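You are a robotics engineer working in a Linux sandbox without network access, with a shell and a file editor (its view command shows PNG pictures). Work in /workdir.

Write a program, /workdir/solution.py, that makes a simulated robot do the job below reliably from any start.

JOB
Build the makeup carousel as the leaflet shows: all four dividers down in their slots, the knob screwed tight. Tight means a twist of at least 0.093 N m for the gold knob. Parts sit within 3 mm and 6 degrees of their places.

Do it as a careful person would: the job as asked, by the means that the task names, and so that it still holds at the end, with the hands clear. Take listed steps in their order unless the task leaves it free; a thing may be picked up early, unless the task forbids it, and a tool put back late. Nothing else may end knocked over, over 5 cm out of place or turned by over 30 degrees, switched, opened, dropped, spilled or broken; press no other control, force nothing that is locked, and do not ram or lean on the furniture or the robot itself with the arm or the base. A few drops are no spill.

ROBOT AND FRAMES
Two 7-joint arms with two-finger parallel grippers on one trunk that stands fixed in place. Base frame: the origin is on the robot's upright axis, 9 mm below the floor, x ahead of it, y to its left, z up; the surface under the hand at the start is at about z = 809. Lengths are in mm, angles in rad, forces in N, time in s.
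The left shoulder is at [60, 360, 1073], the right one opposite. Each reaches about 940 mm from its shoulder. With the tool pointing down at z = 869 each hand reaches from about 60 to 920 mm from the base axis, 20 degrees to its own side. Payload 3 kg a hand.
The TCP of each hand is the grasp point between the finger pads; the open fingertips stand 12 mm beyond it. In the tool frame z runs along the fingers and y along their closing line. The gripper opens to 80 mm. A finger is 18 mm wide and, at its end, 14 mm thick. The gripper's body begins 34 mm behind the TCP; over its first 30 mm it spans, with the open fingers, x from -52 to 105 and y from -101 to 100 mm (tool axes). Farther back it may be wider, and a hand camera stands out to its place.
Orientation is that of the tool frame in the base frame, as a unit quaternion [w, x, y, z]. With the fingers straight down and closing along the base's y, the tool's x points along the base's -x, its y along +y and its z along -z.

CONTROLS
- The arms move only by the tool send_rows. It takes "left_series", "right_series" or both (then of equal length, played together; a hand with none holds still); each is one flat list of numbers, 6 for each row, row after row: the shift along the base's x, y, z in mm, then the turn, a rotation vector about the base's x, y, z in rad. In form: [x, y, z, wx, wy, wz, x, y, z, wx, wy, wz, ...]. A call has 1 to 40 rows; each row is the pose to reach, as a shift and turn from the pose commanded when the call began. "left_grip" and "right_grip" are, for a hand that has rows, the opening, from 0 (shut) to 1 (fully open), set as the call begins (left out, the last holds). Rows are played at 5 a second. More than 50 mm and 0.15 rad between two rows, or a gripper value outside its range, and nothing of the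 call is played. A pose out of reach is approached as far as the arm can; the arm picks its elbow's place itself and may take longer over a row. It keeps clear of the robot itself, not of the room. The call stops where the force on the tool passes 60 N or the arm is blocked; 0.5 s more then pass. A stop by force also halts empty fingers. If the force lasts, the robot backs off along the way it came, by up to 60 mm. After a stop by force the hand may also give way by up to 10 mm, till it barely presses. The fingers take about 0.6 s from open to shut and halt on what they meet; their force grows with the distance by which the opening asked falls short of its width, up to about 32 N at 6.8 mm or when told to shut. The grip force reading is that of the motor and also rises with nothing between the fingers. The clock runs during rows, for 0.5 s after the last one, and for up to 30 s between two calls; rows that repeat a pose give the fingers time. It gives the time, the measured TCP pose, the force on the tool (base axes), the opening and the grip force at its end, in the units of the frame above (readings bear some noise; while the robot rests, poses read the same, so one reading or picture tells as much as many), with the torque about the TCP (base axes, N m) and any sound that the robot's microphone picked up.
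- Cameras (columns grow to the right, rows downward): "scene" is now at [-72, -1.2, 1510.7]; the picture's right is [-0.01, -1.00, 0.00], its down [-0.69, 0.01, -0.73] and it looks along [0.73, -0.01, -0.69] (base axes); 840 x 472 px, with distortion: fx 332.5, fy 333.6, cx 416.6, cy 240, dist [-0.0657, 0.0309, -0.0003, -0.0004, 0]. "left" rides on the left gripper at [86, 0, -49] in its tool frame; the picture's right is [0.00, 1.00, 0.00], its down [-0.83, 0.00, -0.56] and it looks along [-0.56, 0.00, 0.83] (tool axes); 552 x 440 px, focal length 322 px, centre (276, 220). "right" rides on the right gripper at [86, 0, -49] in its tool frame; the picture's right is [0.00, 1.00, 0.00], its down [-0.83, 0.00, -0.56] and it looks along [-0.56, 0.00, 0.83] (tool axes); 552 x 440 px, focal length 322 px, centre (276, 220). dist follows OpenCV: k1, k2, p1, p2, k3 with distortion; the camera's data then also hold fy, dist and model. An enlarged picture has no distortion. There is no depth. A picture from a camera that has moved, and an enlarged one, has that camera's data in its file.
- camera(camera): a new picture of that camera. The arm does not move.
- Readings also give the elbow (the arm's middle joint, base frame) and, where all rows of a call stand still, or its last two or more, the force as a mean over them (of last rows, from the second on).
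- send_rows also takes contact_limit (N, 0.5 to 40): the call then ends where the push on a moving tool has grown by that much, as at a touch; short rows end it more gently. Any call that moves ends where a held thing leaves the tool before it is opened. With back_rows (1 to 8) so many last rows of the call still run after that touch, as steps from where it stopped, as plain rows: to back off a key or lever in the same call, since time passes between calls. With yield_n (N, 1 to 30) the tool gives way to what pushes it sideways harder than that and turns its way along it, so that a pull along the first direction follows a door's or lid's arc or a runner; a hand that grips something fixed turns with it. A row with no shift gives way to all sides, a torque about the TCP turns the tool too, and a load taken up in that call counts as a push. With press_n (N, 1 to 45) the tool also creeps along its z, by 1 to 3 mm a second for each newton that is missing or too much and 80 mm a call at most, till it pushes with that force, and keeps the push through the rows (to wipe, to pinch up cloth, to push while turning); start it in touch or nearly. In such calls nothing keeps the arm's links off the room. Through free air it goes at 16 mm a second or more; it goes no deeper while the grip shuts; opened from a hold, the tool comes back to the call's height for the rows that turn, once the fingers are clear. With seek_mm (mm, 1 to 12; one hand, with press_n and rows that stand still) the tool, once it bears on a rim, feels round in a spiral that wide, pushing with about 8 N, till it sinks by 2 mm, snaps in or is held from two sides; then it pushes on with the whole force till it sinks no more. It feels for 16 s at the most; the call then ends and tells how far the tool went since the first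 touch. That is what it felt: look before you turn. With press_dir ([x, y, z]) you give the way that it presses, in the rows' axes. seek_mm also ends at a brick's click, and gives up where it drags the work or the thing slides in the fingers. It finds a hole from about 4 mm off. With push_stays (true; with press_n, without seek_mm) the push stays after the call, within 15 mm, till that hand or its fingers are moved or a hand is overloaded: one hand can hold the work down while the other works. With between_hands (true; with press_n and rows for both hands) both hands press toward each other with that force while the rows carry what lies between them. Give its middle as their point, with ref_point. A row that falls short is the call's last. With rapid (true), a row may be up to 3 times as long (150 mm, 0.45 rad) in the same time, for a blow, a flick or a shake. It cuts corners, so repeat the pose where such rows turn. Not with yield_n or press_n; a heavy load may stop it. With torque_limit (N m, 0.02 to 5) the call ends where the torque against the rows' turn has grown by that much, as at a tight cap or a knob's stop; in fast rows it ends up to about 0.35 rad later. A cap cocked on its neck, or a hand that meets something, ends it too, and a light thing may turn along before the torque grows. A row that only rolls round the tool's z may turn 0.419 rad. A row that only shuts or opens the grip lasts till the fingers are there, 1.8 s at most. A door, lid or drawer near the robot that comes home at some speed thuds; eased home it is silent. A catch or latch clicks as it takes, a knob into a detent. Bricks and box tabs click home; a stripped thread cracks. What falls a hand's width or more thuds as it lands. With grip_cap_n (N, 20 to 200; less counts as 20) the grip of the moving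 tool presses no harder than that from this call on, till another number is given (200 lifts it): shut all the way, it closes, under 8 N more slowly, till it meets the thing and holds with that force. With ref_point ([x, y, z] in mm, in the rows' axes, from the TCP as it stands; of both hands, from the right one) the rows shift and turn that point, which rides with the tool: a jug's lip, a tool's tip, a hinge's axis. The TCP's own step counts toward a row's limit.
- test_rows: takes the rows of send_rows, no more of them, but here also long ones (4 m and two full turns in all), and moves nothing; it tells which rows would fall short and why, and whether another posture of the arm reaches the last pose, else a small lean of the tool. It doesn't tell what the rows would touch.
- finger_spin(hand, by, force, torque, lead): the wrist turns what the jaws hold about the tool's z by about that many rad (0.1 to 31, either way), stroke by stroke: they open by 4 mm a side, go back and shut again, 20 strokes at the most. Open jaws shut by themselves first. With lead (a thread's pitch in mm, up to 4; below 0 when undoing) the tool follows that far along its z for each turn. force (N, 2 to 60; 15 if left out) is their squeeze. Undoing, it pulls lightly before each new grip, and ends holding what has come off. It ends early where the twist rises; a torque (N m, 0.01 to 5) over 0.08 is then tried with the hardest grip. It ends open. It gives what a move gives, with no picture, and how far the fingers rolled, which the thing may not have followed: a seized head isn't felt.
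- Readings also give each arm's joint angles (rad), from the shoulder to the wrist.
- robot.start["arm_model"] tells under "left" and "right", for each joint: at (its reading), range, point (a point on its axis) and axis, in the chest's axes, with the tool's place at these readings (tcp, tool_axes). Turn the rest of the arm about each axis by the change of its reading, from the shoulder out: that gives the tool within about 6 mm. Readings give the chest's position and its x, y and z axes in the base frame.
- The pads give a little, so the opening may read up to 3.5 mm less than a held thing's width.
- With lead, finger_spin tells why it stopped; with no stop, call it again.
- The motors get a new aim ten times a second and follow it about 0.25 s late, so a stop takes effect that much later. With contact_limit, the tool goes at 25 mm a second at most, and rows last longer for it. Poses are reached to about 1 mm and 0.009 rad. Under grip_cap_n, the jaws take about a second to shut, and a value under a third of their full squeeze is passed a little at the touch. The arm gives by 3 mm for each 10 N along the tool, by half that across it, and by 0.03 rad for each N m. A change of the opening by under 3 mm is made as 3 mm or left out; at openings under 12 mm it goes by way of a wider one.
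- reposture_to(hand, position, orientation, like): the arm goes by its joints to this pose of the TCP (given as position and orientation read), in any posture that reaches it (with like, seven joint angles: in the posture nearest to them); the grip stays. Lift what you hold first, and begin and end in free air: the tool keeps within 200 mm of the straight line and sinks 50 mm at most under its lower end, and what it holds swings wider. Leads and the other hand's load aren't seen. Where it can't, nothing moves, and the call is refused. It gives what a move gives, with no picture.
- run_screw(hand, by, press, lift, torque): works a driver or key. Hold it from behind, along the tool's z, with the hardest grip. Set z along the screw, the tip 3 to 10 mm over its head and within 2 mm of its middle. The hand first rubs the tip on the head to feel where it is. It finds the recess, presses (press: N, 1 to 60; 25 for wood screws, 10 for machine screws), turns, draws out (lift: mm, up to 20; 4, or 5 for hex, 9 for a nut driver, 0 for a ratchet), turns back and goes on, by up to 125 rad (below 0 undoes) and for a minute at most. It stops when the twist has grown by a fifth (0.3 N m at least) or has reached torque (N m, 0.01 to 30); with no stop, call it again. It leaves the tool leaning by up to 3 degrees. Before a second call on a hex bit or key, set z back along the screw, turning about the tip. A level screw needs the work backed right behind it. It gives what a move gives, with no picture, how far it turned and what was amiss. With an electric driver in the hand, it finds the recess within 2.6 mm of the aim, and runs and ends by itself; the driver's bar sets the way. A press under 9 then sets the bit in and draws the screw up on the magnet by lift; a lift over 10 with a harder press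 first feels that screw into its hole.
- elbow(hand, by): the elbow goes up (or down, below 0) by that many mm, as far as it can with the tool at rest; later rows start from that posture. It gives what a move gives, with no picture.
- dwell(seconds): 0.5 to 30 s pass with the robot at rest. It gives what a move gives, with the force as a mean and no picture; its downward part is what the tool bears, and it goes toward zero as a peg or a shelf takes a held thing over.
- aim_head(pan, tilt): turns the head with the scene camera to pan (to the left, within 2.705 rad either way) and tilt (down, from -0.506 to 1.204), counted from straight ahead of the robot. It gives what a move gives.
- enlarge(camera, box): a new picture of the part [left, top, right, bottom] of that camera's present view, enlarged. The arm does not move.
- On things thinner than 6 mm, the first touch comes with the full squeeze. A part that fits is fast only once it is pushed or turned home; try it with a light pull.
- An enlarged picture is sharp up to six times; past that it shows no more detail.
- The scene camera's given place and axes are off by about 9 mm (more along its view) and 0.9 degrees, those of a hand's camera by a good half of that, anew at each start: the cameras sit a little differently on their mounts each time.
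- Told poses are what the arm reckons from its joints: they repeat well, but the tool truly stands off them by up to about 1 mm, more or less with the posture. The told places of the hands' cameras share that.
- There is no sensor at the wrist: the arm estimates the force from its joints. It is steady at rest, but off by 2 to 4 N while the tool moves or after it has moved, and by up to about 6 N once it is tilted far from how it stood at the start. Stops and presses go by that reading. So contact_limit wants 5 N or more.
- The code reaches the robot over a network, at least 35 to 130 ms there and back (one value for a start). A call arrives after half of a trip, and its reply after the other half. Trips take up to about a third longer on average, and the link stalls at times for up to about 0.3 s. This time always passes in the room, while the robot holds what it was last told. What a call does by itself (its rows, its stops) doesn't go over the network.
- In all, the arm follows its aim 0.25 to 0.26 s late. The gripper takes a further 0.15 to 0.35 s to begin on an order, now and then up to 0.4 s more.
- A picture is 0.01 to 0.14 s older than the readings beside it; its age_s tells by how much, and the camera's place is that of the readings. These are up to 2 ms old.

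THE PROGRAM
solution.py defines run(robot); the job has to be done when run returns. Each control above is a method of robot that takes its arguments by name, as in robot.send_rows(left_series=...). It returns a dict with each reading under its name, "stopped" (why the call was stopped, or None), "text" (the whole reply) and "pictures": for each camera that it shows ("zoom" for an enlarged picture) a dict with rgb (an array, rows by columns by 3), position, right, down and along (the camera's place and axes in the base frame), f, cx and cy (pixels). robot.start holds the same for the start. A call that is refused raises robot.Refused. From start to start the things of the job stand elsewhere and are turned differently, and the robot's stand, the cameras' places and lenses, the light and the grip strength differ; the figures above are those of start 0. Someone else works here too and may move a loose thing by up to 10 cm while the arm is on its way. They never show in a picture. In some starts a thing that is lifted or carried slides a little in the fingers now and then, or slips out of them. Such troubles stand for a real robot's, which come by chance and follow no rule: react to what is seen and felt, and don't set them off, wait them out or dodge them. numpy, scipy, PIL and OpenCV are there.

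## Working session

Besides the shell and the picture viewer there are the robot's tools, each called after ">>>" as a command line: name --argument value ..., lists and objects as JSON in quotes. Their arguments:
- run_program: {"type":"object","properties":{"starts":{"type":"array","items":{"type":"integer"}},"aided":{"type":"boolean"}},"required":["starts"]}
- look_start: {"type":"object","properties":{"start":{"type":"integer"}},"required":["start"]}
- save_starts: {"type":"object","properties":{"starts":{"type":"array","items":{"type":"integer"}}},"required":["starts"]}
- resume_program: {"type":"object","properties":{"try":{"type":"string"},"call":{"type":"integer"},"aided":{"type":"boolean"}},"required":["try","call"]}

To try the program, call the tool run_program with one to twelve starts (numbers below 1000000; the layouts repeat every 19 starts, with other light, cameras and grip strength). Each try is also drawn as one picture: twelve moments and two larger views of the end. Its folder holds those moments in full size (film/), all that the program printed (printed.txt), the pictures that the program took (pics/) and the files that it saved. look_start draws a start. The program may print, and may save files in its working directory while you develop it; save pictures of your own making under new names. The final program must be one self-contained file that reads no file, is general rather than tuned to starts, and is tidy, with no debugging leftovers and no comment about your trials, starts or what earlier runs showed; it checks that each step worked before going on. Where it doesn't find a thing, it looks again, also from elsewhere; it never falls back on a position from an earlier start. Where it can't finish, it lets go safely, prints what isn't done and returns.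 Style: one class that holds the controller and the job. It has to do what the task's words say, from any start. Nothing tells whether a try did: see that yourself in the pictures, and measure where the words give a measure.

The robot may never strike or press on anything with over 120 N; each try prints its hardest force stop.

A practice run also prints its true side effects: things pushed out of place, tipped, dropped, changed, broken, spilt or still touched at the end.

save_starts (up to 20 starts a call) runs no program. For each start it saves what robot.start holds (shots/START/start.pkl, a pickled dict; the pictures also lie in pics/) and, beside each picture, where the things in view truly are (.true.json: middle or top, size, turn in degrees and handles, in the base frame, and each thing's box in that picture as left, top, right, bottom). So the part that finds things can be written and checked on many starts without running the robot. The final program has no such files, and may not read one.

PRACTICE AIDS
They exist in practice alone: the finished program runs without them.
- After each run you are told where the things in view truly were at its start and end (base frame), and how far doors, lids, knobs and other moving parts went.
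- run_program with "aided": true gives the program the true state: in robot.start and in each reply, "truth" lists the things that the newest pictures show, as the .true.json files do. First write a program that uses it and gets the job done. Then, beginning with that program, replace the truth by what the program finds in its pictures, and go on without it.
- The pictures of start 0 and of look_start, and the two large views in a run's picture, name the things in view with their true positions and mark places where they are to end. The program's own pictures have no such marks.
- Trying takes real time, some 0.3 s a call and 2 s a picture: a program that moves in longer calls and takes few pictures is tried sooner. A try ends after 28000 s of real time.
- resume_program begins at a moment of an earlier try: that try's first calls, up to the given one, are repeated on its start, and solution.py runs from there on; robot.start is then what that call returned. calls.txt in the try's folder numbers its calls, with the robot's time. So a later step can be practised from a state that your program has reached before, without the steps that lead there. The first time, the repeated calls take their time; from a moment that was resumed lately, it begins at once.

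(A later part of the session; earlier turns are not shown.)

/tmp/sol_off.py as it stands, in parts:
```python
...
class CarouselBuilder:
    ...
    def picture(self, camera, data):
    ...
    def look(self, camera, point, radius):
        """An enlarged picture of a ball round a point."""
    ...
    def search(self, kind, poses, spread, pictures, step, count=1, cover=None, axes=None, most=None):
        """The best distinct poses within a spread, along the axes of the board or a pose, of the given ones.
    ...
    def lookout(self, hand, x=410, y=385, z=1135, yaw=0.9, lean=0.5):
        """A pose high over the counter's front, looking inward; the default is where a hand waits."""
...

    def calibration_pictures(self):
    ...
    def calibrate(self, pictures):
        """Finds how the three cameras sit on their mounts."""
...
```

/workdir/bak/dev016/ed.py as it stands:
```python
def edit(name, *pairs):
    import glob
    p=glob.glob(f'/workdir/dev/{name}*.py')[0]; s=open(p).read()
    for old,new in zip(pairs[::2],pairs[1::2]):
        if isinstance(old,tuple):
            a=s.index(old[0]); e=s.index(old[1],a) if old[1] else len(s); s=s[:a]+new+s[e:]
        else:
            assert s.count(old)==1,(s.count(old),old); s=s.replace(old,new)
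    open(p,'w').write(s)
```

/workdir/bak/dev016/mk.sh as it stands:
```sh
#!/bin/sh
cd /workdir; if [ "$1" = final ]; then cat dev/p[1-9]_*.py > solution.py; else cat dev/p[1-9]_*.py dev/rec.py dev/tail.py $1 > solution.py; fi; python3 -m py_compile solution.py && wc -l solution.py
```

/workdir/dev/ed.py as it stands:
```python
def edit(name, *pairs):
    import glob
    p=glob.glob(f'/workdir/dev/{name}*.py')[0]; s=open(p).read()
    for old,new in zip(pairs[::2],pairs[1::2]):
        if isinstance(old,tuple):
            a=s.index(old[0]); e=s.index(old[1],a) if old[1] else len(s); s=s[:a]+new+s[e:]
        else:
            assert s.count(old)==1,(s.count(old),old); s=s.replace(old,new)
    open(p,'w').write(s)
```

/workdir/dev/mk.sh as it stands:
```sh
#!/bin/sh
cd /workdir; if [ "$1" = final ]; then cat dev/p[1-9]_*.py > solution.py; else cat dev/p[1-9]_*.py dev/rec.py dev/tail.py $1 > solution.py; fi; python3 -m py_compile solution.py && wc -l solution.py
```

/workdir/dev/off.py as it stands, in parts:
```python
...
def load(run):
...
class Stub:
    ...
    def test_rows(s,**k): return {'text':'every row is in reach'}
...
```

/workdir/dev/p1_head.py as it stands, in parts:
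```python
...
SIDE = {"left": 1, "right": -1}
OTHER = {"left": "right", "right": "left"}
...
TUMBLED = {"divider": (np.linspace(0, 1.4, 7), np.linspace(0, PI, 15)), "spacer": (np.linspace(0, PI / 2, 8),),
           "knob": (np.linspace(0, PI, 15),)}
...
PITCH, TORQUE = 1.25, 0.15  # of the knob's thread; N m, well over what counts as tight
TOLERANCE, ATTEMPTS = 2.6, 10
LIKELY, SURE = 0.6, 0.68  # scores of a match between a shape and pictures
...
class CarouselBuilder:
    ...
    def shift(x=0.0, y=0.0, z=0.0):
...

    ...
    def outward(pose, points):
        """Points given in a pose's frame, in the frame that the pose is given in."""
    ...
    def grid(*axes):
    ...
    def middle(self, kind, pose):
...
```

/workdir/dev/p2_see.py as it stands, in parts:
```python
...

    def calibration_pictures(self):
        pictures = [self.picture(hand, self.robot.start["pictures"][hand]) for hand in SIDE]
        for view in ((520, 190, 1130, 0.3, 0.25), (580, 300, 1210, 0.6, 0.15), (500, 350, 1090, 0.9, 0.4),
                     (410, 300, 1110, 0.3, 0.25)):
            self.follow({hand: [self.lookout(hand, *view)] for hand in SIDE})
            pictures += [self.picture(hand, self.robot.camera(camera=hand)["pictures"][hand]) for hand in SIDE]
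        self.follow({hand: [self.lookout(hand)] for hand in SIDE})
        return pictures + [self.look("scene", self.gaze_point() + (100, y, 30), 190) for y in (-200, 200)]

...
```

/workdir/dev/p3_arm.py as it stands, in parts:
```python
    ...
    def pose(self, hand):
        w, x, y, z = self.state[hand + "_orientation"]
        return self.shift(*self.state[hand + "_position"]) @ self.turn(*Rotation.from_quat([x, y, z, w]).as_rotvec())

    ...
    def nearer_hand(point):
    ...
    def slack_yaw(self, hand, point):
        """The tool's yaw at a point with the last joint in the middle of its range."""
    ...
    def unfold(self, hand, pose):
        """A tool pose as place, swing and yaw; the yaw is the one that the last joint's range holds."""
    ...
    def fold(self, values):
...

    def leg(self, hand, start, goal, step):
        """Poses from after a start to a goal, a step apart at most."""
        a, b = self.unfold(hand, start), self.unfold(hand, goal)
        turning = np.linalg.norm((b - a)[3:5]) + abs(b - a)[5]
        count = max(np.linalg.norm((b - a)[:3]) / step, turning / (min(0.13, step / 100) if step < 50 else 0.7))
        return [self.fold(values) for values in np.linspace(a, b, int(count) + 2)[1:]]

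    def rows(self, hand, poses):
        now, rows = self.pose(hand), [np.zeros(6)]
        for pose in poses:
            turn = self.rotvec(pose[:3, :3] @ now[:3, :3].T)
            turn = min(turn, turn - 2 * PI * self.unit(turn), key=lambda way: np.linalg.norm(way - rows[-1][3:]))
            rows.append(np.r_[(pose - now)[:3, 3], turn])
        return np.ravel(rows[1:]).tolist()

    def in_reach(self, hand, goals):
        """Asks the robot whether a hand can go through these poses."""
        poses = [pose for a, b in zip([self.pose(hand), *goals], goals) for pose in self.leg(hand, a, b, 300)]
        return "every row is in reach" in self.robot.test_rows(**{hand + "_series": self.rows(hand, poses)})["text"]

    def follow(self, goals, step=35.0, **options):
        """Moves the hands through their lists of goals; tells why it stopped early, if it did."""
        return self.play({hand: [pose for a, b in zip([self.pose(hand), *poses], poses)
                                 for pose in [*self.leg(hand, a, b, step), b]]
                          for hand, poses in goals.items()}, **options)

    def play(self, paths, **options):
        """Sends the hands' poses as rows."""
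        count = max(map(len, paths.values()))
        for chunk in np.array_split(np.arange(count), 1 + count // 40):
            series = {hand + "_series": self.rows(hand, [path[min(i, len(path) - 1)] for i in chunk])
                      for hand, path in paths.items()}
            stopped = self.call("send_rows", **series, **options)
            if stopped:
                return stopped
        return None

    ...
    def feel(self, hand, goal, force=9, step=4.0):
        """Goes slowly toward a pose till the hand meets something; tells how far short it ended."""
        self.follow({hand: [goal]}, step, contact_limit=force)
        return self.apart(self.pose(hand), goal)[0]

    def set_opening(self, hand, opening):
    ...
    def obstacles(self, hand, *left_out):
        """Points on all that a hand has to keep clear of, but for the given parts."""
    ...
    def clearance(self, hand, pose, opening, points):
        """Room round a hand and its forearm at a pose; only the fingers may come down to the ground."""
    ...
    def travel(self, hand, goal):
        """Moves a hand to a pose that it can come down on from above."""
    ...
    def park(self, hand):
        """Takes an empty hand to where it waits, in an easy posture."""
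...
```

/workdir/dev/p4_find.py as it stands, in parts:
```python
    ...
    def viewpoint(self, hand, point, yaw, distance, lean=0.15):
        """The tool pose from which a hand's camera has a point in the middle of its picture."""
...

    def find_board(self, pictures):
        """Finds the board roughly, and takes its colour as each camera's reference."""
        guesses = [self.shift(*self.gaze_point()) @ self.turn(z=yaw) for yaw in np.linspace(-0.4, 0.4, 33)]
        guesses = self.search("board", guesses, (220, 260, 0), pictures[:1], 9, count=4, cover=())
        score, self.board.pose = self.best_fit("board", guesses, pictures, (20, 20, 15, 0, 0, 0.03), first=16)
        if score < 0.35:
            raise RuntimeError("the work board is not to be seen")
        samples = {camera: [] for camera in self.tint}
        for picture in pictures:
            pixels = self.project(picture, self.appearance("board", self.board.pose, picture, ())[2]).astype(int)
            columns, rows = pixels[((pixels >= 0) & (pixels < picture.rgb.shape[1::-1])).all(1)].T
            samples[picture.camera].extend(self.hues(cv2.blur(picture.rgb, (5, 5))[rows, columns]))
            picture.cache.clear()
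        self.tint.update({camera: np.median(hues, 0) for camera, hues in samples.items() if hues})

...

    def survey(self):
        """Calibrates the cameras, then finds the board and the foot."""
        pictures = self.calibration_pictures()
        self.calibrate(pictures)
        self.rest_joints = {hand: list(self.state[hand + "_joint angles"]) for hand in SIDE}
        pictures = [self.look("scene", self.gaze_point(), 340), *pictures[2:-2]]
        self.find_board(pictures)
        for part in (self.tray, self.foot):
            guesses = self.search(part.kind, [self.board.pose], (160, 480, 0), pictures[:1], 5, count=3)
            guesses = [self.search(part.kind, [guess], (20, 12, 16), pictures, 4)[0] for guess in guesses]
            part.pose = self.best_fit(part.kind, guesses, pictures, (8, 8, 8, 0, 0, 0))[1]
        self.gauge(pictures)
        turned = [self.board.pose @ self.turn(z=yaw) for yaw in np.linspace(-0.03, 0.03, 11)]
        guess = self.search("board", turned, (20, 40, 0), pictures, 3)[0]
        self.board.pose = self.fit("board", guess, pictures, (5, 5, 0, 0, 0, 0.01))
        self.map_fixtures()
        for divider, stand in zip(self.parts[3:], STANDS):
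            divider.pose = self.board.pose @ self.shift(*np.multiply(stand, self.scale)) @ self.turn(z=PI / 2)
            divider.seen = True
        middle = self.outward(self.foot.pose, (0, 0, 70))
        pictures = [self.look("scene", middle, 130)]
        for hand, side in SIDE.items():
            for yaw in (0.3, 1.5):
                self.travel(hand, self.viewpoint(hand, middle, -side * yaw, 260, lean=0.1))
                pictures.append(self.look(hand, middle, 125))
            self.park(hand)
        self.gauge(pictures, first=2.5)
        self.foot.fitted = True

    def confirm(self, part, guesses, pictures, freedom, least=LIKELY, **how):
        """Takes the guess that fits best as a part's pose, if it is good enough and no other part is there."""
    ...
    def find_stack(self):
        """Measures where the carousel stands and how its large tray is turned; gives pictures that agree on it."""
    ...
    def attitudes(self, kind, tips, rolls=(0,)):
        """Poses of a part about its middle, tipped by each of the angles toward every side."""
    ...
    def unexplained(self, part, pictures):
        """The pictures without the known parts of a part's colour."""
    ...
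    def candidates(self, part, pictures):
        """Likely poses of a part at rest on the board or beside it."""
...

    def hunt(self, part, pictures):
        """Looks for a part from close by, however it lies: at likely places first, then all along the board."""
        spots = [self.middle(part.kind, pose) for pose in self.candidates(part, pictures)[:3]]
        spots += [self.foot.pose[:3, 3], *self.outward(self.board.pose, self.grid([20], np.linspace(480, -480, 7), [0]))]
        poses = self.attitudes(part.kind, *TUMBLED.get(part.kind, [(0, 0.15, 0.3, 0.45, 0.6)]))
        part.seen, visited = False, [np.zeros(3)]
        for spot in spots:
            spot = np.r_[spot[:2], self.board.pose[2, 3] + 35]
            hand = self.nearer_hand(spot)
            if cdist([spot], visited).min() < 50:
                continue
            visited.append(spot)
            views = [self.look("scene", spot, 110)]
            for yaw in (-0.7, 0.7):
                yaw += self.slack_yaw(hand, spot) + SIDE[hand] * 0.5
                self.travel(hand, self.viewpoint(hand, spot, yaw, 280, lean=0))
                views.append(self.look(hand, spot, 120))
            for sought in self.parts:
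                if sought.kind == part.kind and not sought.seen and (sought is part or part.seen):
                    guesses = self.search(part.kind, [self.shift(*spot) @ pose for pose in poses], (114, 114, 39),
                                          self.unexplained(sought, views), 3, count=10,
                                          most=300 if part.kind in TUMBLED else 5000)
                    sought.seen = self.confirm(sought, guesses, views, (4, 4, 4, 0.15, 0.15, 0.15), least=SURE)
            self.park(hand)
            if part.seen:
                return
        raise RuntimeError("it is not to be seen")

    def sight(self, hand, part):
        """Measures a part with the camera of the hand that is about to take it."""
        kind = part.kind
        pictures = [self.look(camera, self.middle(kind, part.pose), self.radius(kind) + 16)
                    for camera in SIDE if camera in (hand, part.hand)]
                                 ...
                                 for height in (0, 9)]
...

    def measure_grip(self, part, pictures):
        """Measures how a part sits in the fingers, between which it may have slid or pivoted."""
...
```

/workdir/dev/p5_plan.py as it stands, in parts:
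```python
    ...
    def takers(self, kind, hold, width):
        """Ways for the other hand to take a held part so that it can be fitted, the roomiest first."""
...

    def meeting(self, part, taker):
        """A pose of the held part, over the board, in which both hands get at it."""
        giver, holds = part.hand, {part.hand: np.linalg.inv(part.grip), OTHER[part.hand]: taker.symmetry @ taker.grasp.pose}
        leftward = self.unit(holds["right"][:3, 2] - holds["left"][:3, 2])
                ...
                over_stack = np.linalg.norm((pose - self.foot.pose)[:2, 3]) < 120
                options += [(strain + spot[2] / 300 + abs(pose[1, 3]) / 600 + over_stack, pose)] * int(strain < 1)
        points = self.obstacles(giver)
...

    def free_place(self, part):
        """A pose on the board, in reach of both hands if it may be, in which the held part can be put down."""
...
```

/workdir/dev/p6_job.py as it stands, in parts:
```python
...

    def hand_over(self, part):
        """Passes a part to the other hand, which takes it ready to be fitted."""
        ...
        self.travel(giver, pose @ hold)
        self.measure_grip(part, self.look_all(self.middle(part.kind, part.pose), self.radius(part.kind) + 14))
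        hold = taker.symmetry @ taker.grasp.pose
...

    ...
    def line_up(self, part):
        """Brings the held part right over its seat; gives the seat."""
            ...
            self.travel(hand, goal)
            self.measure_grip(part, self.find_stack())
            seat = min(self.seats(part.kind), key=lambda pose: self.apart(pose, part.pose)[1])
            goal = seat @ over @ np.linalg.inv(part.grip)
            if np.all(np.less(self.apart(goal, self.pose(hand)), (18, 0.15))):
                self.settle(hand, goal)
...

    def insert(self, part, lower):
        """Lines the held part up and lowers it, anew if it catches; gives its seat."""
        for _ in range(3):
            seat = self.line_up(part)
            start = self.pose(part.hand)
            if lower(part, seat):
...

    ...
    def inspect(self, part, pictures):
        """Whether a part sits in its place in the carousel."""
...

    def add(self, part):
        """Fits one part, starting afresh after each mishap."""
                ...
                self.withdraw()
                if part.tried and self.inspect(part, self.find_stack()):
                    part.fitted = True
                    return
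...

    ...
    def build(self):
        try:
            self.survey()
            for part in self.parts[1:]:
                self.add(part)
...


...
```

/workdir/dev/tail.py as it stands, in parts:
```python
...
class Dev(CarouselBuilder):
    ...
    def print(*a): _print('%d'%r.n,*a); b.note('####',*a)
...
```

```bash
cd /workdir/dev; grep "choose knob\|####\|hunt" ../runs/018_start10/log.txt | cut -c1-150; python - <<'E'
import pickle,re,collections
log=pickle.load(open('/workdir/runs/018_start10/log.pkl','rb')); C=collections.Counter(); ex={}
for i,(n,kw,r) in enumerate(log):
    if n=='test_rows':
        t=r['text']; why=tuple(sorted(set(re.findall(r'joint \d at its end|stretched|meet the [a-z ]+|every row is in reach|another posture[a-z ]{0,30}|no other posture|no posture',t))))
        C[(list(kw)[0][0],why)]+=1; ex[why]=t
for k,v in C.most_common(16): print(v,k)
for k in list(ex)[1:4]: print(ex[k][-420:],'\n')
am=log[0][2]['arm_model']; print(am.keys()); print(am['left'])
E
```

```text
127/50 233s #### divider: it slipped out of the fingers
141/59 271s   confirm hunt divider True 0.92 3 err [-0.1, -0.7, 1.0] tilt 89/90
143/59 307s hunted cpu 112.36
255/60 338s ####    !! 255 ['heard: thud']
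255/60 342s #### divider: it slipped out of the fingers
271/69 384s   confirm hunt divider True 0.91 3 err [-0.3, -0.2, 1.0] tilt 89/90
272/69 418s hunted cpu 108.97
653/140 809s choose knob right final False cost 0.19 open 47.38 [636.3, -593.16, 827.95, -0.0, -0.02, -0.27] cpu 3.37
673/146 850s ####    !! 673 ['left hand out of reach, approached as far as the arm can: row 2 (row 2: joint 1 at its end (1 is at the shoulder); short
675/146 852s ####    !! 675 ['left hand out of reach, approached as far as the arm can: row 1 (row 1: joint 1 at its end (1 is at the shoulder); short
675/146 853s #### knob: the hands are in each other's way
693/152 884s choose knob left final False cost 0.18 open 47.38 [534.1, 56.69, 826.58, -0.02, -0.02, -0.79] cpu 3.09
864/153 905s #### knob: the other hand cannot take it as it is held
878/159 949s choose knob left final False cost 0.18 open 47.38 [534.44, 57.15, 827.64, -0.02, 0.0, -1.31] cpu 2.85
1057/160 970s #### knob: the other hand cannot take it as it is held
1071/166 1017s choose knob left final False cost 0.18 open 47.38 [533.89, 56.83, 827.64, -0.02, 0.01, -1.83] cpu 2.77
1238/167 1037s #### knob: the other hand cannot take it as it is held
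1253/173 1084s choose knob right final False cost 0.19 open 47.38 [534.11, 56.33, 827.75, -0.02, 0.01, 1.31] cpu 3.33
1384/174 1106s #### knob: the other hand cannot take it as it is held
1398/180 1144s choose knob left final False cost 0.19 open 47.38 [533.72, 56.39, 827.8, -0.0, -0.02, -0.26] cpu 3.37
1401/181 1156s #### knob: it is no longer where it was
1416/190 1188s   confirm hunt knob True 0.89 3 err [-0.2, -0.4, -0.7] tilt 179/180
1417/190 1200s hunted cpu 12.93
1418/190 1200s choose knob left final False cost 0.19 open 47.38 [628.78, 64.6, 827.04, -0.04, -0.0, -1.05] cpu 3.18
1591/191 1215s #### knob: the other hand cannot take it as it is held
1606/197 1262s choose knob left final False cost 0.19 open 47.38 [533.56, 57.51, 827.59, -0.23, -0.13, -1.04] cpu 3.66
1723/223 1610s #### The carousel is built and its knob is tight.
507 ('l', ('every row is in reach',))
468 ('r', ('meet the other arm',))
71 ('l', ('meet the other arm',))
53 ('l', ('another posture of the arm reaches the last p', 'meet the other arm'))
16 ('r', ('every row is in reach',))
10 ('r', ('joint 5 at its end',))
2 ('r', ('another posture of the arm reaches the last p', 'joint 5 at its end'))
2 ('r', ('joint 6 at its end',))
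right hand would fall short: row 2, 3 (row 2: joint 5 at its end (1 is at the shoulder); short by 71.0 mm and 0.157 rad; no clear posture reaches the last pose from here; it does with the tool turned by [0.297, -0.262, 0.349] rad about the base axes) 

right hand would fall short: row 6 (row 6: the arm would meet the other arm; short by 58.0 mm and 0.0 rad; no clear posture reaches the last pose from here) 

right hand would fall short: row 2, 3 (row 2: joint 5 at its end (1 is at the shoulder); short by 64.0 mm and 0.175 rad; another posture of the arm reaches the last pose) 

dict_keys(['left', 'right'])
{'at': [0.23265, -0.03124, 0.09076, 2.08654, 0.00332, 1.08594, 0.32097], 'range': [[-2.86234, 2.86234], [-1.72788, 1.72788], [-2.86234, 2.86234], [0.10472, 3.03687], [-2.86234, 2.86234], [-0.57596, 3.12414], [-3.64774, 2.07694]], 'point': [[60.0, 360.0, 0.0], [60.0, 360.0, 0.0], [50.4, 362.3, 315.8], [128.6, 336.1, 318.4], [487.3, 216.1, 212.5], [487.3, 216.1, 212.5], [570.8, 188.3, 105.6]], 'axis': [[0.0, 0.0, -1.0], [0.2306, 0.973, 0.0], [0.0304, -0.0072, -0.9995], [0.3178, 0.9482, 0.0028], [-0.8394, 0.28, 0.4658], [0.3163, 0.9486, -0.0001], [-0.0002, 0.0002, 1.0]], 'slides': [False, False, False, False, False, False, False], 'tcp': [570.8, 188.3, 5.6], 'tool_axes': [[-1.0, 0.001, -0.0002], [0.001, 1.0, -0.0002], [0.0002, -0.0002, -1.0]]}
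```

```bash
cd /workdir/dev; python - <<'E'
from ed import edit
edit('p3',('    def in_reach(self','    def follow('),'''    def rehearse(self, hand, goals):
        """What the robot says to a hand going through these poses."""
        poses = [pose for a, b in zip([self.pose(hand), *goals], goals) for pose in self.leg(hand, a, b, 300, 0.7)]
        return self.robot.test_rows(**{hand + "_series": self.rows(hand, poses)})["text"]

    def in_reach(self, hand, goals):
        return "every row is in reach" in self.rehearse(hand, goals)

''',('    def leg(self','    def rows('),'''    def leg(self, hand, start, goal, step, turn=None):
        """Poses from after a start to a goal, a step and a turn apart at most."""
        a, b = self.unfold(hand, start), self.unfold(hand, goal)
        turning = np.linalg.norm((b - a)[3:5]) + abs(b - a)[5]
        count = max(np.linalg.norm((b - a)[:3]) / step, turning / (turn or min(0.13, step / 100)))
        return [self.fold(values) for values in np.linspace(a, b, int(count) + 2)[1:]]

''')
edit('p5','''    def meeting(self, part, taker):
        """A pose of the held part, over the board, in which both hands get at it."""
''','''    def meetings(self, part, taker):
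        """Poses of the held part, over the board, in which both hands should get at it, with their costs."""
''',('''                options += [(strain + spot[2]''','''    def free_place'''),'''                cost = taker.cost + strain + spot[2] / 300 + abs(pose[1, 3]) / 600 + over_stack
                options += [(cost, taker, pose)] * int(strain < 1)
        return options

''')
edit('p6',('''    def hand_over(self, part):''','''        self.measure_grip(part, self.look_all'''),'''    def hold_out(self, part):
        """Brings the held part to where the other hand can take it ready to be fitted; gives that hand's way."""
        giver, hand, hold = part.hand, OTHER[part.hand], np.linalg.inv(part.grip)
        points = self.obstacles(giver)
        options = [option for taker in self.takers(part.kind, hold, part.width)[:6] for option in self.meetings(part, taker)]
        for _, taker, pose in sorted(options, key=lambda option: option[0])[:150]:
            way = [pose @ taker.symmetry @ taker.grasp.pose @ self.shift(z=z) for z in (-150, -70, 12)]
            way_back = [pose @ hold @ self.shift(z=z) for z in (0, -70, -130)]
            if (all(self.clearance(side, goal, 60, points) > 20 for side, goals in ((hand, way), (giver, way_back))
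                    for goal in goals)
                    and self.in_reach(giver, way_back) and "at its end" not in self.rehearse(hand, way)):
                self.travel(giver, pose @ hold)
                route = self.route(hand, way[0])
                if route and self.in_reach(hand, route + way):
                    return taker
        raise RuntimeError("the other hand cannot take it as it is held")

    def hand_over(self, part):
        """Passes a part to the other hand."""
        giver, hand, taker = part.hand, OTHER[part.hand], self.hold_out(part)
        self.set_opening(hand, taker.opening)
''','''                if part.tried and self.inspect(part, self.find_stack()):
''','''                pictures = self.find_stack()
                if part.tried and self.inspect(part, pictures):
''','''        for _ in range(3):
            seat = self.line_up(part)
''','''        self.find_stack()
        for _ in range(3):
            seat = self.line_up(part)
''','''            self.survey()
''','''            self.get_bearings()
''','''    def add(self, part):''','''    def get_bearings(self):
        """Surveys the counter, each time from other places, till the board and the foot are found."""
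        for attempt in range(4):
            try:
                return self.survey(attempt)
            except RuntimeError as mishap:
                print(f"survey: {mishap}")
        raise RuntimeError("the kit could not be found")

    def add(self, part):''')
edit('p2','''    def calibration_pictures(self):
        pictures = [self.picture(hand, self.robot.start["pictures"][hand]) for hand in SIDE]
''','''    def calibration_pictures(self, attempt):
        pictures = [self.picture(hand, self.robot.camera(camera=hand)["pictures"][hand]) for hand in SIDE]
''','''            self.follow({hand: [self.lookout(hand, *view)] for hand in SIDE})
''','''            view = np.add(view, attempt * np.array([15, 30, 10, -0.1, 0]))
            self.follow({hand: [self.lookout(hand, *view)] for hand in SIDE})
''')
edit('p4','def survey(self):','def survey(self, attempt):','''self.calibration_pictures()
        self.calibrate(pictures)
        self.rest_joints = {hand: list(self.state[hand + "_joint angles"]) for hand in SIDE}
''','''self.calibration_pictures(attempt)
        if attempt == 0:
            self.calibrate(pictures)
            self.rest_joints = {hand: list(self.state[hand + "_joint angles"]) for hand in SIDE}
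''','''        self.find_board(pictures)
''','''        overview = pictures[:1 + 2 * attempt]
        self.find_board(overview, pictures)
''','(160, 480, 0), pictures[:1], 5','(160, 480, 0), overview, 5','def find_board(self, pictures):','def find_board(self, overview, pictures):','(220, 260, 0), pictures[:1], 9','(220, 260, 0), overview, 9',
('    def hunt(self','    def sight('),'''    def make_out(self, part, likely, spot, views):
        """Finds a part in close views of a spot: in one of the likely poses, or else however it lies."""
        freedom = (4, 4, 4, 0.15, 0.15, 0.15)
        if self.confirm(part, likely, views, freedom, least=0.85):
            return True
        poses = self.attitudes(part.kind, *TUMBLED.get(part.kind, [(0, 0.15, 0.3, 0.45, 0.6)]))
        guesses = self.search(part.kind, [self.shift(*spot) @ pose for pose in poses], (114, 114, 39),
                              self.unexplained(part, views), 3, count=10, most=300 if part.kind in TUMBLED else 5000)
        return self.confirm(part, guesses + likely, views, freedom, least=SURE)

    def hunt(self, part, pictures):
        """Looks for a part from close by: at likely places first, then all along the board."""
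        likely = [part.pose] * int(part.seen) + self.candidates(part, pictures)[:3]
        spots = [self.middle(part.kind, pose) for pose in likely] + [self.foot.pose[:3, 3]]
        spots += list(self.outward(self.board.pose, self.grid([20], np.linspace(480, -480, 7), [0])))
        visited = [np.zeros(3)]
        for spot in spots:
            spot = np.r_[spot[:2], self.board.pose[2, 3] + 35]
            hand = self.nearer_hand(spot)
            if cdist([spot], visited).min() < 50:
                continue
            visited.append(spot)
            views = []
            for yaw in (-0.7, 0.7):
                yaw += self.slack_yaw(hand, spot) + SIDE[hand] * 0.5
                self.travel(hand, self.viewpoint(hand, spot, yaw, 280, lean=0))
                views.append(self.look(hand, spot, 120))
            self.park(hand)
            views.append(self.look("scene", spot, 110))
            part.seen = self.make_out(part, likely, spot, views)
            if part.seen:
                for twin in self.parts:
                    twin.seen = twin.seen or twin.kind == part.kind and self.make_out(twin, [twin.pose], spot, views)
                return
        raise RuntimeError("it is not to be seen")

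''')
edit('p1','TOLERANCE, ATTEMPTS = 2.6, 10','TOLERANCE, ATTEMPTS = 2.6, 14')
E
sed -i 's/get_bearings/find_kit/' p6_job.py; ./mk.sh
```

```text
1629 solution.py
```

>>> run_program --starts '[10,8,6,9,11,12]' --aided true

```text
start 10: the program ran to its end; ended at 1486 s after 739 calls; force stops 0; side effects: none; picture: runs/019_start10/film.png
truly, at the start (base frame, mm): carousel foot middle [597.0, -83.0, 898.0], turned -91.0 degrees; steel bearing middle [504.0, -211.0, 819.0], turned 21.0 degrees; large carousel tray middle [577.0, 124.0, 839.0], turned 175.0 degrees; gold spacer middle [472.0, -419.0, 835.0], turned 111.0 degrees; small carousel tray middle [624.0, -269.0, 829.0], turned -91.0 degrees; pink lipstick plate middle [646.0, -404.0, 823.0], turned 14.0 degrees; pink divider middle [527.0, 259.0, 837.0], turned -91.0 degrees; pink divider middle [574.0, 259.0, 837.0], turned -91.0 degrees; pink divider middle [621.0, 258.0, 837.0], turned -91.0 degrees; pink divider middle [668.0, 258.0, 837.0], turned -91.0 degrees; gold knob middle [646.0, -602.0, 823.0], turned -59.0 degrees; dabber dish middle [756.0, -369.0, 897.0], slid to -0.0 (shut 0.0, open 4.0); spare toothbrush head middle [751.0, 186.0, 845.0], turned -91.0 degrees; spare toothbrush head middle [751.0, 216.0, 845.0], turned -91.0 degrees; polish remover dabber middle [756.0, -369.0, 849.0], turned -91.0 degrees; tweezers middle [762.0, 291.0, 810.0], turned -11.0 degrees
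truly, at the end (base frame, mm): carousel foot middle [598.0, -83.0, 898.0], turned -91.0 degrees; large carousel tray middle [597.0, -84.0, 862.0], turned -23.0 degrees; gold spacer middle [597.0, -84.0, 906.0], turned 175.0 degrees; small carousel tray middle [598.0, -84.0, 939.0], turned -91.0 degrees; pink lipstick plate middle [597.0, -84.0, 960.0], turned 9.0 degrees; pink divider middle [580.0, -123.0, 864.0], turned 67.0 degrees; pink divider middle [637.0, -101.0, 864.0], turned 157.0 degrees; pink divider middle [615.0, -43.0, 864.0], turned -113.0 degrees; pink divider middle [557.0, -67.0, 864.0], turned 157.0 degrees; gold knob middle [598.0, -83.0, 985.0], turned -23.0 degrees; dabber dish middle [756.0, -369.0, 897.0], slid to -0.0 (shut 0.0, open 4.0)
truly, parts that move: dabber dish slides from 0 (shut) to 4 (open) mm: -0 at the start, -0 to -0 on the way, -0 at the end; nail care drawer slides from 0 (shut) to 425 (open) mm: 0 at the start, 0 to 0 on the way, 0 at the end; makeup drawer slides from 0 (shut) to 425 (open) mm: 36.9 at the start, 36.9 to 36.9 on the way, 36.9 at the end
80 large tray: it slipped out of the fingers
250 divider: it slipped out of the fingers
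297 divider: the right hand cannot fit it as it is held
378 spacer: it cannot be lined up
405 spacer: the carousel is not to be seen
432 spacer: the carousel is not to be seen
459 spacer: the carousel is not to be seen
578 knob: the other hand cannot take it as it is held
601 knob: the other hand cannot take it as it is held
622 knob: the other hand cannot take it as it is held
643 knob: the other hand cannot take it as it is held
739 The carousel is built and its knob is tight.
[] cpu 330 pics 313

start 8: the program ran to its end; ended at 3530 s after 1298 calls; force stops 0; side effects: none; picture: runs/019_start8/film.png
truly, at the start (base frame, mm): carousel foot middle [730.0, 40.0, 890.0], turned -84.0 degrees; steel bearing middle [620.0, -9.0, 811.0], turned 57.0 degrees; large carousel tray middle [692.0, 234.0, 831.0], turned -149.0 degrees; gold spacer middle [678.0, -357.0, 826.0], turned 83.0 degrees; small carousel tray middle [703.0, -162.0, 820.0], turned -170.0 degrees; pink lipstick plate middle [764.0, -305.0, 815.0], turned 14.0 degrees; pink divider middle [623.0, 371.0, 829.0], turned -84.0 degrees; pink divider middle [670.0, 376.0, 829.0], turned -84.0 degrees; pink divider middle [716.0, 381.0, 829.0], turned -84.0 degrees; pink divider middle [763.0, 385.0, 829.0], turned -84.0 degrees; gold knob middle [752.0, -61.0, 822.0], turned -85.0 degrees; dabber dish middle [921.0, -216.0, 889.0], slid to -0.0 (shut 0.0, open 4.0); polish remover dabber middle [921.0, -216.0, 840.0], turned -85.0 degrees; carousel work board middle [715.0, 38.0, 809.0], turned -84.0 degrees; gel pot lid middle [931.0, -326.0, 826.0], turned -85.0 degrees; spare toothbrush head middle [857.0, 366.0, 837.0], turned -85.0 degrees
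truly, at the end (base frame, mm): carousel foot middle [733.0, 45.0, 890.0], turned 119.0 degrees; large carousel tray middle [733.0, 45.0, 853.0], turned -34.0 degrees; gold spacer middle [732.0, 45.0, 897.0], turned 59.0 degrees; small carousel tray middle [732.0, 46.0, 930.0], turned 63.0 degrees; pink lipstick plate middle [733.0, 45.0, 952.0], turned -113.0 degrees; pink divider middle [770.0, 20.0, 855.0], turned 146.0 degrees; pink divider middle [710.0, 10.0, 855.0], turned 56.0 degrees; pink divider middle [698.0, 70.0, 855.0], turned -34.0 degrees; pink divider middle [758.0, 80.0, 855.0], turned -124.0 degrees; gold knob middle [733.0, 45.0, 977.0], turned 131.0 degrees
truly, parts that move: dabber dish slides from 0 (shut) to 4 (open) mm: -0 at the start, -0 to -0 on the way, -0 at the end; nail care drawer slides from 0 (shut) to 425 (open) mm: 0 at the start, 0 to 0 on the way, 0 at the end; face powder lid turns from 0 (shut) to 120 (open) degrees: -0 at the start, -0 to -0 on the way, -0 at the end; makeup drawer slides from 0 (shut) to 425 (open) mm: 42.1 at the start, 42.1 to 42.1 on the way, 42.1 at the end
119 divider: it slipped out of the fingers
415 knob: the other hand cannot take it as it is held
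488 knob: it does not come tight
561 knob: it is not to be seen
628 knob: it is not to be seen
695 knob: it is not to be seen
762 knob: it is not to be seen
829 knob: it is not to be seen
896 knob: it is not to be seen
963 knob: it is not to be seen
1030 knob: it is not to be seen
1097 knob: it is not to be seen
1164 knob: it is not to be seen
1231 knob: it is not to be seen
1298 knob: it is not to be seen
1298 Stopped: the knob could not be fitted. Not done: knob.
[] cpu 1405 pics 608

start 6: the program ran to its end; ended at 919 s after 443 calls; force stops 0; side effects: none; picture: runs/019_start6/film.png
truly, at the start (base frame, mm): carousel foot middle [566.0, -74.0, 883.0], turned -94.0 degrees; steel bearing middle [457.0, -89.0, 805.0], turned 2.0 degrees; large carousel tray middle [581.0, 94.0, 825.0], turned 165.0 degrees; gold spacer middle [551.0, -363.0, 820.0], turned -30.0 degrees; small carousel tray middle [582.0, -258.0, 814.0], turned -94.0 degrees; pink lipstick plate middle [566.0, -510.0, 806.0], turned -60.0 degrees; pink divider middle [519.0, 265.0, 823.0], turned -94.0 degrees; pink divider middle [565.0, 262.0, 823.0], turned -94.0 degrees; pink divider middle [611.0, 259.0, 823.0], turned -94.0 degrees; pink divider middle [657.0, 255.0, 823.0], turned -94.0 degrees; gold knob middle [467.0, -278.0, 816.0], turned 61.0 degrees; dabber dish middle [707.0, -370.0, 883.0], slid to -0.0 (shut 0.0, open 4.0); carousel leaflet middle [771.0, -89.0, 932.0], turned -94.0 degrees; spare toothbrush head middle [740.0, 214.0, 831.0], turned -94.0 degrees; spare toothbrush head middle [737.0, 184.0, 831.0], turned -94.0 degrees; polish remover dabber middle [707.0, -370.0, 835.0], turned -94.0 degrees
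truly, at the end (base frame, mm): carousel foot middle [567.0, -76.0, 883.0], turned -95.0 degrees; large carousel tray middle [567.0, -77.0, 847.0], turned -38.0 degrees; gold spacer middle [567.0, -76.0, 890.0], turned -31.0 degrees; small carousel tray middle [567.0, -76.0, 923.0], turned -94.0 degrees; pink lipstick plate middle [567.0, -77.0, 944.0], turned -60.0 degrees; pink divider middle [542.0, -109.0, 849.0], turned 52.0 degrees; pink divider middle [600.0, -102.0, 849.0], turned 142.0 degrees; pink divider middle [593.0, -44.0, 849.0], turned -128.0 degrees; pink divider middle [531.0, -53.0, 849.0], turned -31.0 degrees; gold knob middle [567.0, -76.0, 968.0], turned 142.0 degrees; dabber dish middle [707.0, -370.0, 883.0], slid to -0.0 (shut 0.0, open 4.0); gel pot lid middle [699.0, -480.0, 820.0], turned -94.0 degrees; first false fingernail middle [694.0, -548.0, 813.0], turned -94.0 degrees; polish remover dabber middle [707.0, -370.0, 835.0], turned -94.0 degrees; second false fingernail middle [693.0, -564.0, 813.0], turned -94.0 degrees; gel polish pot middle [699.0, -480.0, 804.0], turned -94.0 degrees
truly, parts that move: dabber dish slides from 0 (shut) to 4 (open) mm: -0 at the start, -0 to -0 on the way, -0 at the end; nail care drawer slides from 0 (shut) to 425 (open) mm: 0 at the start, 0 to 0 on the way, 0 at the end; makeup drawer slides from 0 (shut) to 425 (open) mm: 0 at the start, 0 to 0 on the way, 0 at the end
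83    !! 83 ['heard: thud']
83 large tray: it slipped out of the fingers
443 The carousel is built and its knob is tight.
[] cpu 214 pics 194

start 9: the program ran to its end; ended at 864 s after 417 calls; force stops 0; side effects: none; picture: runs/019_start9/film.png
truly, at the start (base frame, mm): carousel foot middle [473.0, 40.0, 893.0], turned 167.0 degrees; steel bearing middle [437.0, -349.0, 816.0], turned -148.0 degrees; large carousel tray middle [502.0, 232.0, 835.0], turned -109.0 degrees; gold spacer middle [469.0, -223.0, 831.0], turned -53.0 degrees; small carousel tray middle [572.0, -157.0, 825.0], turned -91.0 degrees; pink lipstick plate middle [592.0, -357.0, 819.0], turned -172.0 degrees; pink divider middle [482.0, 358.0, 833.0], turned -91.0 degrees; pink divider middle [528.0, 357.0, 833.0], turned -91.0 degrees; pink divider middle [573.0, 356.0, 833.0], turned -91.0 degrees; pink divider middle [619.0, 355.0, 833.0], turned -91.0 degrees; gold knob middle [579.0, -81.0, 827.0], turned -3.0 degrees; dabber dish middle [711.0, -271.0, 894.0], slid to -0.0 (shut 0.0, open 4.0); carousel work board middle [533.0, 24.0, 814.0], turned -91.0 degrees; spare toothbrush head middle [708.0, 314.0, 842.0], turned -91.0 degrees; carousel leaflet middle [756.0, 13.0, 929.0], turned -91.0 degrees; spare toothbrush head middle [707.0, 284.0, 842.0], turned -91.0 degrees
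truly, at the end (base frame, mm): carousel foot middle [471.0, 40.0, 893.0], turned 162.0 degrees; large carousel tray middle [472.0, 39.0, 857.0], turned 35.0 degrees; gold spacer middle [471.0, 39.0, 900.0], turned -31.0 degrees; small carousel tray middle [472.0, 39.0, 932.0], turned -91.0 degrees; pink lipstick plate middle [472.0, 39.0, 953.0], turned -176.0 degrees; pink divider middle [437.0, 15.0, 859.0], turned 35.0 degrees; pink divider middle [499.0, 6.0, 859.0], turned 133.0 degrees; pink divider middle [448.0, 73.0, 859.0], turned -55.0 degrees; pink divider middle [507.0, 64.0, 859.0], turned -145.0 degrees; gold knob middle [471.0, 40.0, 978.0], turned 58.0 degrees; dabber dish middle [711.0, -271.0, 894.0], slid to -0.0 (shut 0.0, open 4.0); spare toothbrush head middle [708.0, 314.0, 842.0], turned -91.0 degrees; gel pot lid middle [710.0, -381.0, 831.0], turned -91.0 degrees; spare toothbrush head middle [707.0, 284.0, 842.0], turned -91.0 degrees; first false fingernail middle [709.0, -449.0, 824.0], turned -91.0 degrees; second false fingernail middle [709.0, -465.0, 824.0], turned -91.0 degrees
truly, parts that move: dabber dish slides from 0 (shut) to 4 (open) mm: -0 at the start, -0 to -0 on the way, -0 at the end; nail care drawer slides from 0 (shut) to 425 (open) mm: 0 at the start, 0 to 0 on the way, 0 at the end; makeup drawer slides from 0 (shut) to 425 (open) mm: 38.2 at the start, 38.2 to 38.2 on the way, 38.2 at the end
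417 The carousel is built and its knob is tight.
[] cpu 215 pics 185

start 11: the program ran to its end; ended at 1368 s after 680 calls; force stops 0; side effects: none; picture: runs/019_start11/film.png
truly, at the start (base frame, mm): carousel foot middle [620.0, -117.0, 886.0], turned 109.0 degrees; steel bearing middle [583.0, -276.0, 810.0], turned -163.0 degrees; large carousel tray middle [657.0, 80.0, 829.0], turned -117.0 degrees; gold spacer middle [732.0, -186.0, 824.0], turned -156.0 degrees; small carousel tray middle [704.0, -299.0, 819.0], turned -92.0 degrees; pink lipstick plate middle [700.0, -440.0, 813.0], turned -92.0 degrees; pink divider middle [618.0, 214.0, 827.0], turned -92.0 degrees; pink divider middle [664.0, 213.0, 827.0], turned -92.0 degrees; pink divider middle [709.0, 212.0, 827.0], turned -92.0 degrees; pink divider middle [754.0, 210.0, 827.0], turned -92.0 degrees; gold knob middle [612.0, -509.0, 820.0], turned 175.0 degrees; dabber dish middle [834.0, -408.0, 888.0], slid to -0.0 (shut 0.0, open 4.0); carousel work board middle [666.0, -118.0, 807.0], turned -92.0 degrees; polish remover dabber middle [834.0, -408.0, 839.0], turned -92.0 degrees; spare toothbrush head middle [840.0, 177.0, 836.0], turned -92.0 degrees; spare toothbrush head middle [839.0, 147.0, 836.0], turned -92.0 degrees
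truly, at the end (base frame, mm): carousel foot middle [623.0, -117.0, 886.0], turned 101.0 degrees; large carousel tray middle [623.0, -118.0, 851.0], turned -10.0 degrees; gold spacer middle [623.0, -118.0, 893.0], turned -154.0 degrees; small carousel tray middle [623.0, -118.0, 925.0], turned -97.0 degrees; pink lipstick plate middle [623.0, -118.0, 946.0], turned -97.0 degrees; pink divider middle [616.0, -159.0, 853.0], turned 81.0 degrees; pink divider middle [583.0, -111.0, 853.0], turned -10.0 degrees; pink divider middle [666.0, -125.0, 853.0], turned -9.0 degrees; pink divider middle [630.0, -77.0, 853.0], turned -99.0 degrees; gold knob middle [623.0, -117.0, 970.0], turned -61.0 degrees
truly, parts that move: dabber dish slides from 0 (shut) to 4 (open) mm: -0 at the start, -0 to -0 on the way, -0 at the end; nail care drawer slides from 0 (shut) to 425 (open) mm: 0 at the start, 0 to 0 on the way, 0 at the end; makeup drawer slides from 0 (shut) to 425 (open) mm: 0 at the start, 0 to 0 on the way, 0 at the end
248 divider: it does not go in
280 divider: the right hand did not get there: out of reach
300 divider: it is no longer where it was
518 plate: it does not go in
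568 plate: it does not go in
680 The carousel is built and its knob is tight.
[] cpu 333 pics 291

start 12: the program ran to its end; ended at 1268 s after 646 calls; force stops 0; side effects: none; picture: runs/019_start12/film.png
truly, at the start (base frame, mm): carousel foot middle [680.0, -211.0, 883.0], turned -97.0 degrees; steel bearing middle [578.0, -336.0, 808.0], turned 108.0 degrees; large carousel tray middle [693.0, -39.0, 827.0], turned -85.0 degrees; gold spacer middle [634.0, -481.0, 822.0], turned 149.0 degrees; small carousel tray middle [687.0, -389.0, 817.0], turned -97.0 degrees; pink lipstick plate middle [690.0, -632.0, 809.0], turned -174.0 degrees; pink divider middle [648.0, 120.0, 825.0], turned -97.0 degrees; pink divider middle [692.0, 115.0, 825.0], turned -97.0 degrees; pink divider middle [736.0, 110.0, 825.0], turned -97.0 degrees; pink divider middle [781.0, 105.0, 825.0], turned -97.0 degrees; gold knob middle [552.0, -487.0, 819.0], turned -119.0 degrees; carousel work board middle [666.0, -209.0, 806.0], turned -97.0 degrees; spare toothbrush head middle [878.0, 55.0, 834.0], turned -97.0 degrees; spare toothbrush head middle [875.0, 25.0, 834.0], turned -97.0 degrees
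truly, at the end (base frame, mm): carousel foot middle [688.0, -204.0, 883.0], turned -101.0 degrees; large carousel tray middle [688.0, -205.0, 848.0], turned 102.0 degrees; gold spacer middle [688.0, -205.0, 890.0], turned 151.0 degrees; small carousel tray middle [688.0, -205.0, 922.0], turned -100.0 degrees; pink lipstick plate middle [688.0, -205.0, 942.0], turned -178.0 degrees; pink divider middle [727.0, -196.0, 850.0], turned -168.0 degrees; pink divider middle [696.0, -244.0, 850.0], turned 102.0 degrees; pink divider middle [647.0, -213.0, 850.0], turned 12.0 degrees; pink divider middle [679.0, -163.0, 850.0], turned -78.0 degrees; gold knob middle [688.0, -204.0, 966.0], turned 45.0 degrees
truly, parts that move: dabber dish slides from 0 (shut) to 4 (open) mm: -0 at the start, -0 to -0 on the way, -0 at the end; nail care drawer slides from 0 (shut) to 425 (open) mm: 0 at the start, 0 to 0 on the way, 0 at the end; makeup drawer slides from 0 (shut) to 425 (open) mm: 0 at the start, 0 to 0 on the way, 0 at the end
115 divider: the right hand cannot fit it as it is held
136 divider: the other hand cannot take it as it is held
156 divider: the other hand cannot take it as it is held
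235 divider: it does not go in
280    !! 280 ['right hand out of reach, approached as far as the arm can: row 1 (row 1: joint 1 at its end (1 is at the shoulder); short by 21.0 mm and 0.0 rad)']
280 divider: the right hand did not get there: out of reach
600    !! 600 ['left hand out of reach, approached as far as the arm can: row 11 (row 11: joint 1, 2 at its end (1 is at the shoulder); short by 13.0 mm and 0.0 rad)']
600 knob: the left hand did not get there: out of reach
646 The carousel is built and its knob is tight.
[] cpu 294 pics 258
```

```bash
cd /workdir/dev; cat > dv.py <<'E'
"""dv.py RUN: divider insertions, truth relative to the tray's slots"""
import pickle,sys,numpy as np
for run in sys.argv[1:]:
  log=pickle.load(open(f'/workdir/runs/{run}/log.pkl','rb')); out=[]; last=-9
  for i,(n,kw,r) in enumerate(log):
    if n!='send_rows' or kw.get('contact_limit')!=9: continue
    h='left' if 'left_series' in kw else 'right'
    if not 1<r[h+'_opening']<4: continue
    for rr,tag in ([(next(x[2] for x in log[i-1::-1] if x[0]=='send_rows'),'\n%d %s'%(i,h[0]))] if i>last+1 else [])+[(r,'!' if r['stopped'] else '')]:
        T=rr['truth']; tr=[t for t in T if 'large' in t['name']][0]; d=min([t for t in T if 'divider' in t['name']],key=lambda t:np.linalg.norm(np.subtract(t['centre'],rr[h+'_position'])))
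        v=np.subtract(d['centre'],tr['centre']); a=(np.degrees(np.arctan2(v[1],v[0]))-tr['yaw']+45)%90-45
        out.append('%s[r%.1f s%.1f y%.0f t%.0f z%.0f T%.0f]'%(tag,np.hypot(*v[:2]),np.radians(a)*43,(d['yaw']-tr['yaw']+45)%90-45,d['tilt'],v[2]-2,tr['yaw']))
    last=i
  print(run,' '.join(out))
E
python dv.py 019_start6 019_start9 019_start11 019_start12; grep -h "inspect divider" ../runs/019_start[69]/log.txt | cut -c1-100
```

```text
019_start6 
150 l[r45.2 s-0.0 y0 t1 z51 T162] [r45.2 s0.7 y1 t1 z32 T161] [r43.0 s1.8 y2 t0 z28 T160] [r43.3 s0.1 y1 t0 z0 T161] 
186 l[r45.2 s0.9 y0 t1 z51 T154] [r45.2 s0.9 y0 t1 z31 T154] [r43.4 s1.5 y2 t1 z28 T152] [r41.6 s-0.9 y0 t1 z0 T154] 
223 l[r46.1 s-0.3 y0 t0 z52 T66] [r45.2 s0.1 y1 t1 z32 T65] [r43.5 s1.5 y1 t1 z29 T65] [r43.0 s0.2 y1 t1 z0 T65] 
258 l[r45.2 s-0.5 y1 t2 z51 T-27] [r45.2 s0.2 y2 t2 z31 T-28] [r42.9 s1.7 y4 t2 z27 T-30] ![r42.9 s2.4 y5 t1 z21 T-31] 
268 l[r45.8 s-0.5 y2 t2 z51 T-31] [r45.3 s0.4 y2 t1 z32 T-31] [r42.7 s3.3 y8 t1 z28 T-37] [r43.6 s3.1 y7 t1 z0 T-36]
019_start9 
119 l[r44.9 s0.9 y1 t0 z50 T-112] [r45.3 s-0.0 y0 t1 z31 T-112] [r44.0 s0.5 y0 t0 z28 T-112] [r43.1 s0.1 y0 t0 z0 T-112] 
155 l[r45.3 s-0.0 y2 t1 z51 T-112] [r44.9 s0.9 y2 t2 z31 T-112] [r43.1 s2.4 y5 t1 z28 T-115] ![r43.1 s2.4 y5 t1 z20 T-115] 
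166 l[r46.1 s-1.6 y1 t1 z50 T-115] [r44.3 s3.4 y6 t2 z31 T-120] [r42.5 s4.8 y9 t1 z27 T-123] ![r44.7 s3.3 y7 t1 z1 T-121] 
203 l[r46.3 s-1.0 y0 t0 z50 T-56] [r46.3 s-0.3 y1 t0 z30 T-57] [r44.9 s0.2 y2 t1 z27 T-58] ![r43.3 s0.5 y1 t1 z0 T-57] 
239 l[r45.6 s-0.8 y1 t0 z50 T39] [r45.6 s-0.8 y1 t0 z31 T39] [r43.3 s1.0 y0 t0 z26 T39] [r43.3 s1.0 y0 t0 z0 T39]
019_start11 
148 l[r43.3 s-1.3 y-2 t0 z50 T-122] [r43.3 s-1.3 y-2 t1 z30 T-122] [r41.9 s-1.0 y-2 t0 z26 T-122] ![r41.9 s0.5 y0 t0 z0 T-124] 
184 l[r43.7 s1.5 y2 t0 z49 T-76] [r44.4 s0.3 y2 t0 z29 T-76] [r41.5 s0.3 y1 t0 z25 T-75] [r41.5 s0.3 y1 t1 z-1 T-75] 
220 l[r44.4 s0.3 y3 t2 z48 T14] [r43.4 s1.3 y4 t1 z30 T13] [r42.2 s4.3 y9 t1 z25 T8] ![r42.4 s4.5 y8 t1 z20 T9] 
230 l[r43.4 s-0.0 y3 t1 z49 T8] [r44.4 s3.6 y7 t1 z29 T3] [r43.4 s6.0 y10 t1 z25 T0] ![r43.3 s5.7 y11 t1 z23 T-1] 
245 l[r44.0 s-1.2 y2 t2 z48 T-1] [r45.0 s3.5 y8 t2 z28 T-6] [r42.0 s4.7 y11 t2 z25 T-9] ![r43.0 s4.8 y10 t2 z0 T-9] 
355 r[r44.4 s-0.6 y-2 t0 z52 T-7] [r43.3 s0.3 y-2 t1 z32 T-7] [r42.3 s0.2 y-1 t1 z29 T-7] [r43.3 s1.0 y0 t0 z0 T-8] 
391 l[r45.1 s0.1 y1 t0 z48 T-4] [r44.0 s1.0 y1 t1 z30 T-4] [r44.1 s0.1 y1 t1 z25 T-4] [r42.1 s-0.1 y0 t1 z-1 T-4]
019_start12 
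210 r[r45.1 s0.6 y3 t2 z49 T-87] [r44.2 s1.6 y3 t2 z31 T-87] [r43.1 s0.7 y3 t2 z28 T-87] ![r44.1 s0.7 y3 t2 z21 T-87] 
220 r[r45.0 s-1.3 y1 t1 z50 T-87] [r46.0 s-0.4 y0 t1 z32 T-87] [r43.0 s-0.3 y1 t1 z27 T-87] ![r44.0 s2.0 y4 t1 z21 T-90] 
232 r[r45.0 s-0.2 y1 t1 z50 T-91] [r46.0 s-1.1 y1 t1 z31 T-91] [r43.0 s1.3 y3 t1 z27 T-93] ![r44.0 s1.3 y3 t1 z20 T-93] 
314 r[r43.0 s0.3 y1 t0 z50 T-93] [r43.0 s0.3 y0 t1 z31 T-93] [r41.0 s0.9 y1 t1 z27 T-94] [r41.1 s-0.9 y0 t1 z0 T-93] 
350 l[r43.8 s0.0 y1 t1 z50 T-45] [r43.8 s0.0 y0 t1 z31 T-45] [r42.4 s0.0 y1 t1 z27 T-45] [r41.0 s0.0 y1 t1 z0 T-45] 
387 l[r45.4 s-0.7 y1 t0 z49 T15] [r45.4 s-0.7 y1 t0 z29 T15] [r43.4 s-0.2 y1 t0 z26 T15] [r42.4 s0.0 y1 t0 z0 T15] 
423 l[r44.0 s0.1 y0 t1 z49 T107] [r44.6 s-1.1 y0 t1 z30 T107] [r42.7 s-0.5 y0 t1 z26 T107] [r41.8 s0.5 y0 t1 z0 T106]
162/75 269s   confirm inspect divider True 0.77 3 err [0.9, 0.0, -0.4] tilt 1/0
162/75 269s inspect divider True [-0.23, 0.84, -0.26]
197/90 331s   confirm inspect divider True 0.77 3 err [0.6, 0.6, -0.2] tilt 1/0
197/90 331s inspect divider True [0.11, 0.51, 0.01]
234/105 395s   confirm inspect divider True 0.77 3 err [-0.6, 0.6, -0.0] tilt 1/0
234/105 395s inspect divider True [0.35, 0.23, 0.18]
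279/123 469s   confirm inspect divider True 0.67 3 err [1.9, 1.8, -0.9] tilt 1/0
279/123 469s inspect divider True [0.38, -0.41, -0.75]
129/63 223s   confirm inspect divider True 0.8 3 err [0.5, -0.9, -1.4] tilt 1/0
129/63 223s inspect divider True [0.37, 0.73, -0.47]
178/81 307s   confirm inspect divider True 0.66 3 err [-0.9, 1.6, -0.5] tilt 1/0
178/81 307s inspect divider True [0.0, -0.63, 0.46]
215/96 371s   confirm inspect divider True 0.76 3 err [0.5, -0.1, -0.9] tilt 0/0
215/96 371s inspect divider True [0.74, 0.84, 0.16]
249/111 428s   confirm inspect divider True 0.76 3 err [0.8, -0.6, -1.4] tilt 1/0
249/111 428s inspect divider True [-0.13, 0.31, -0.31]
```

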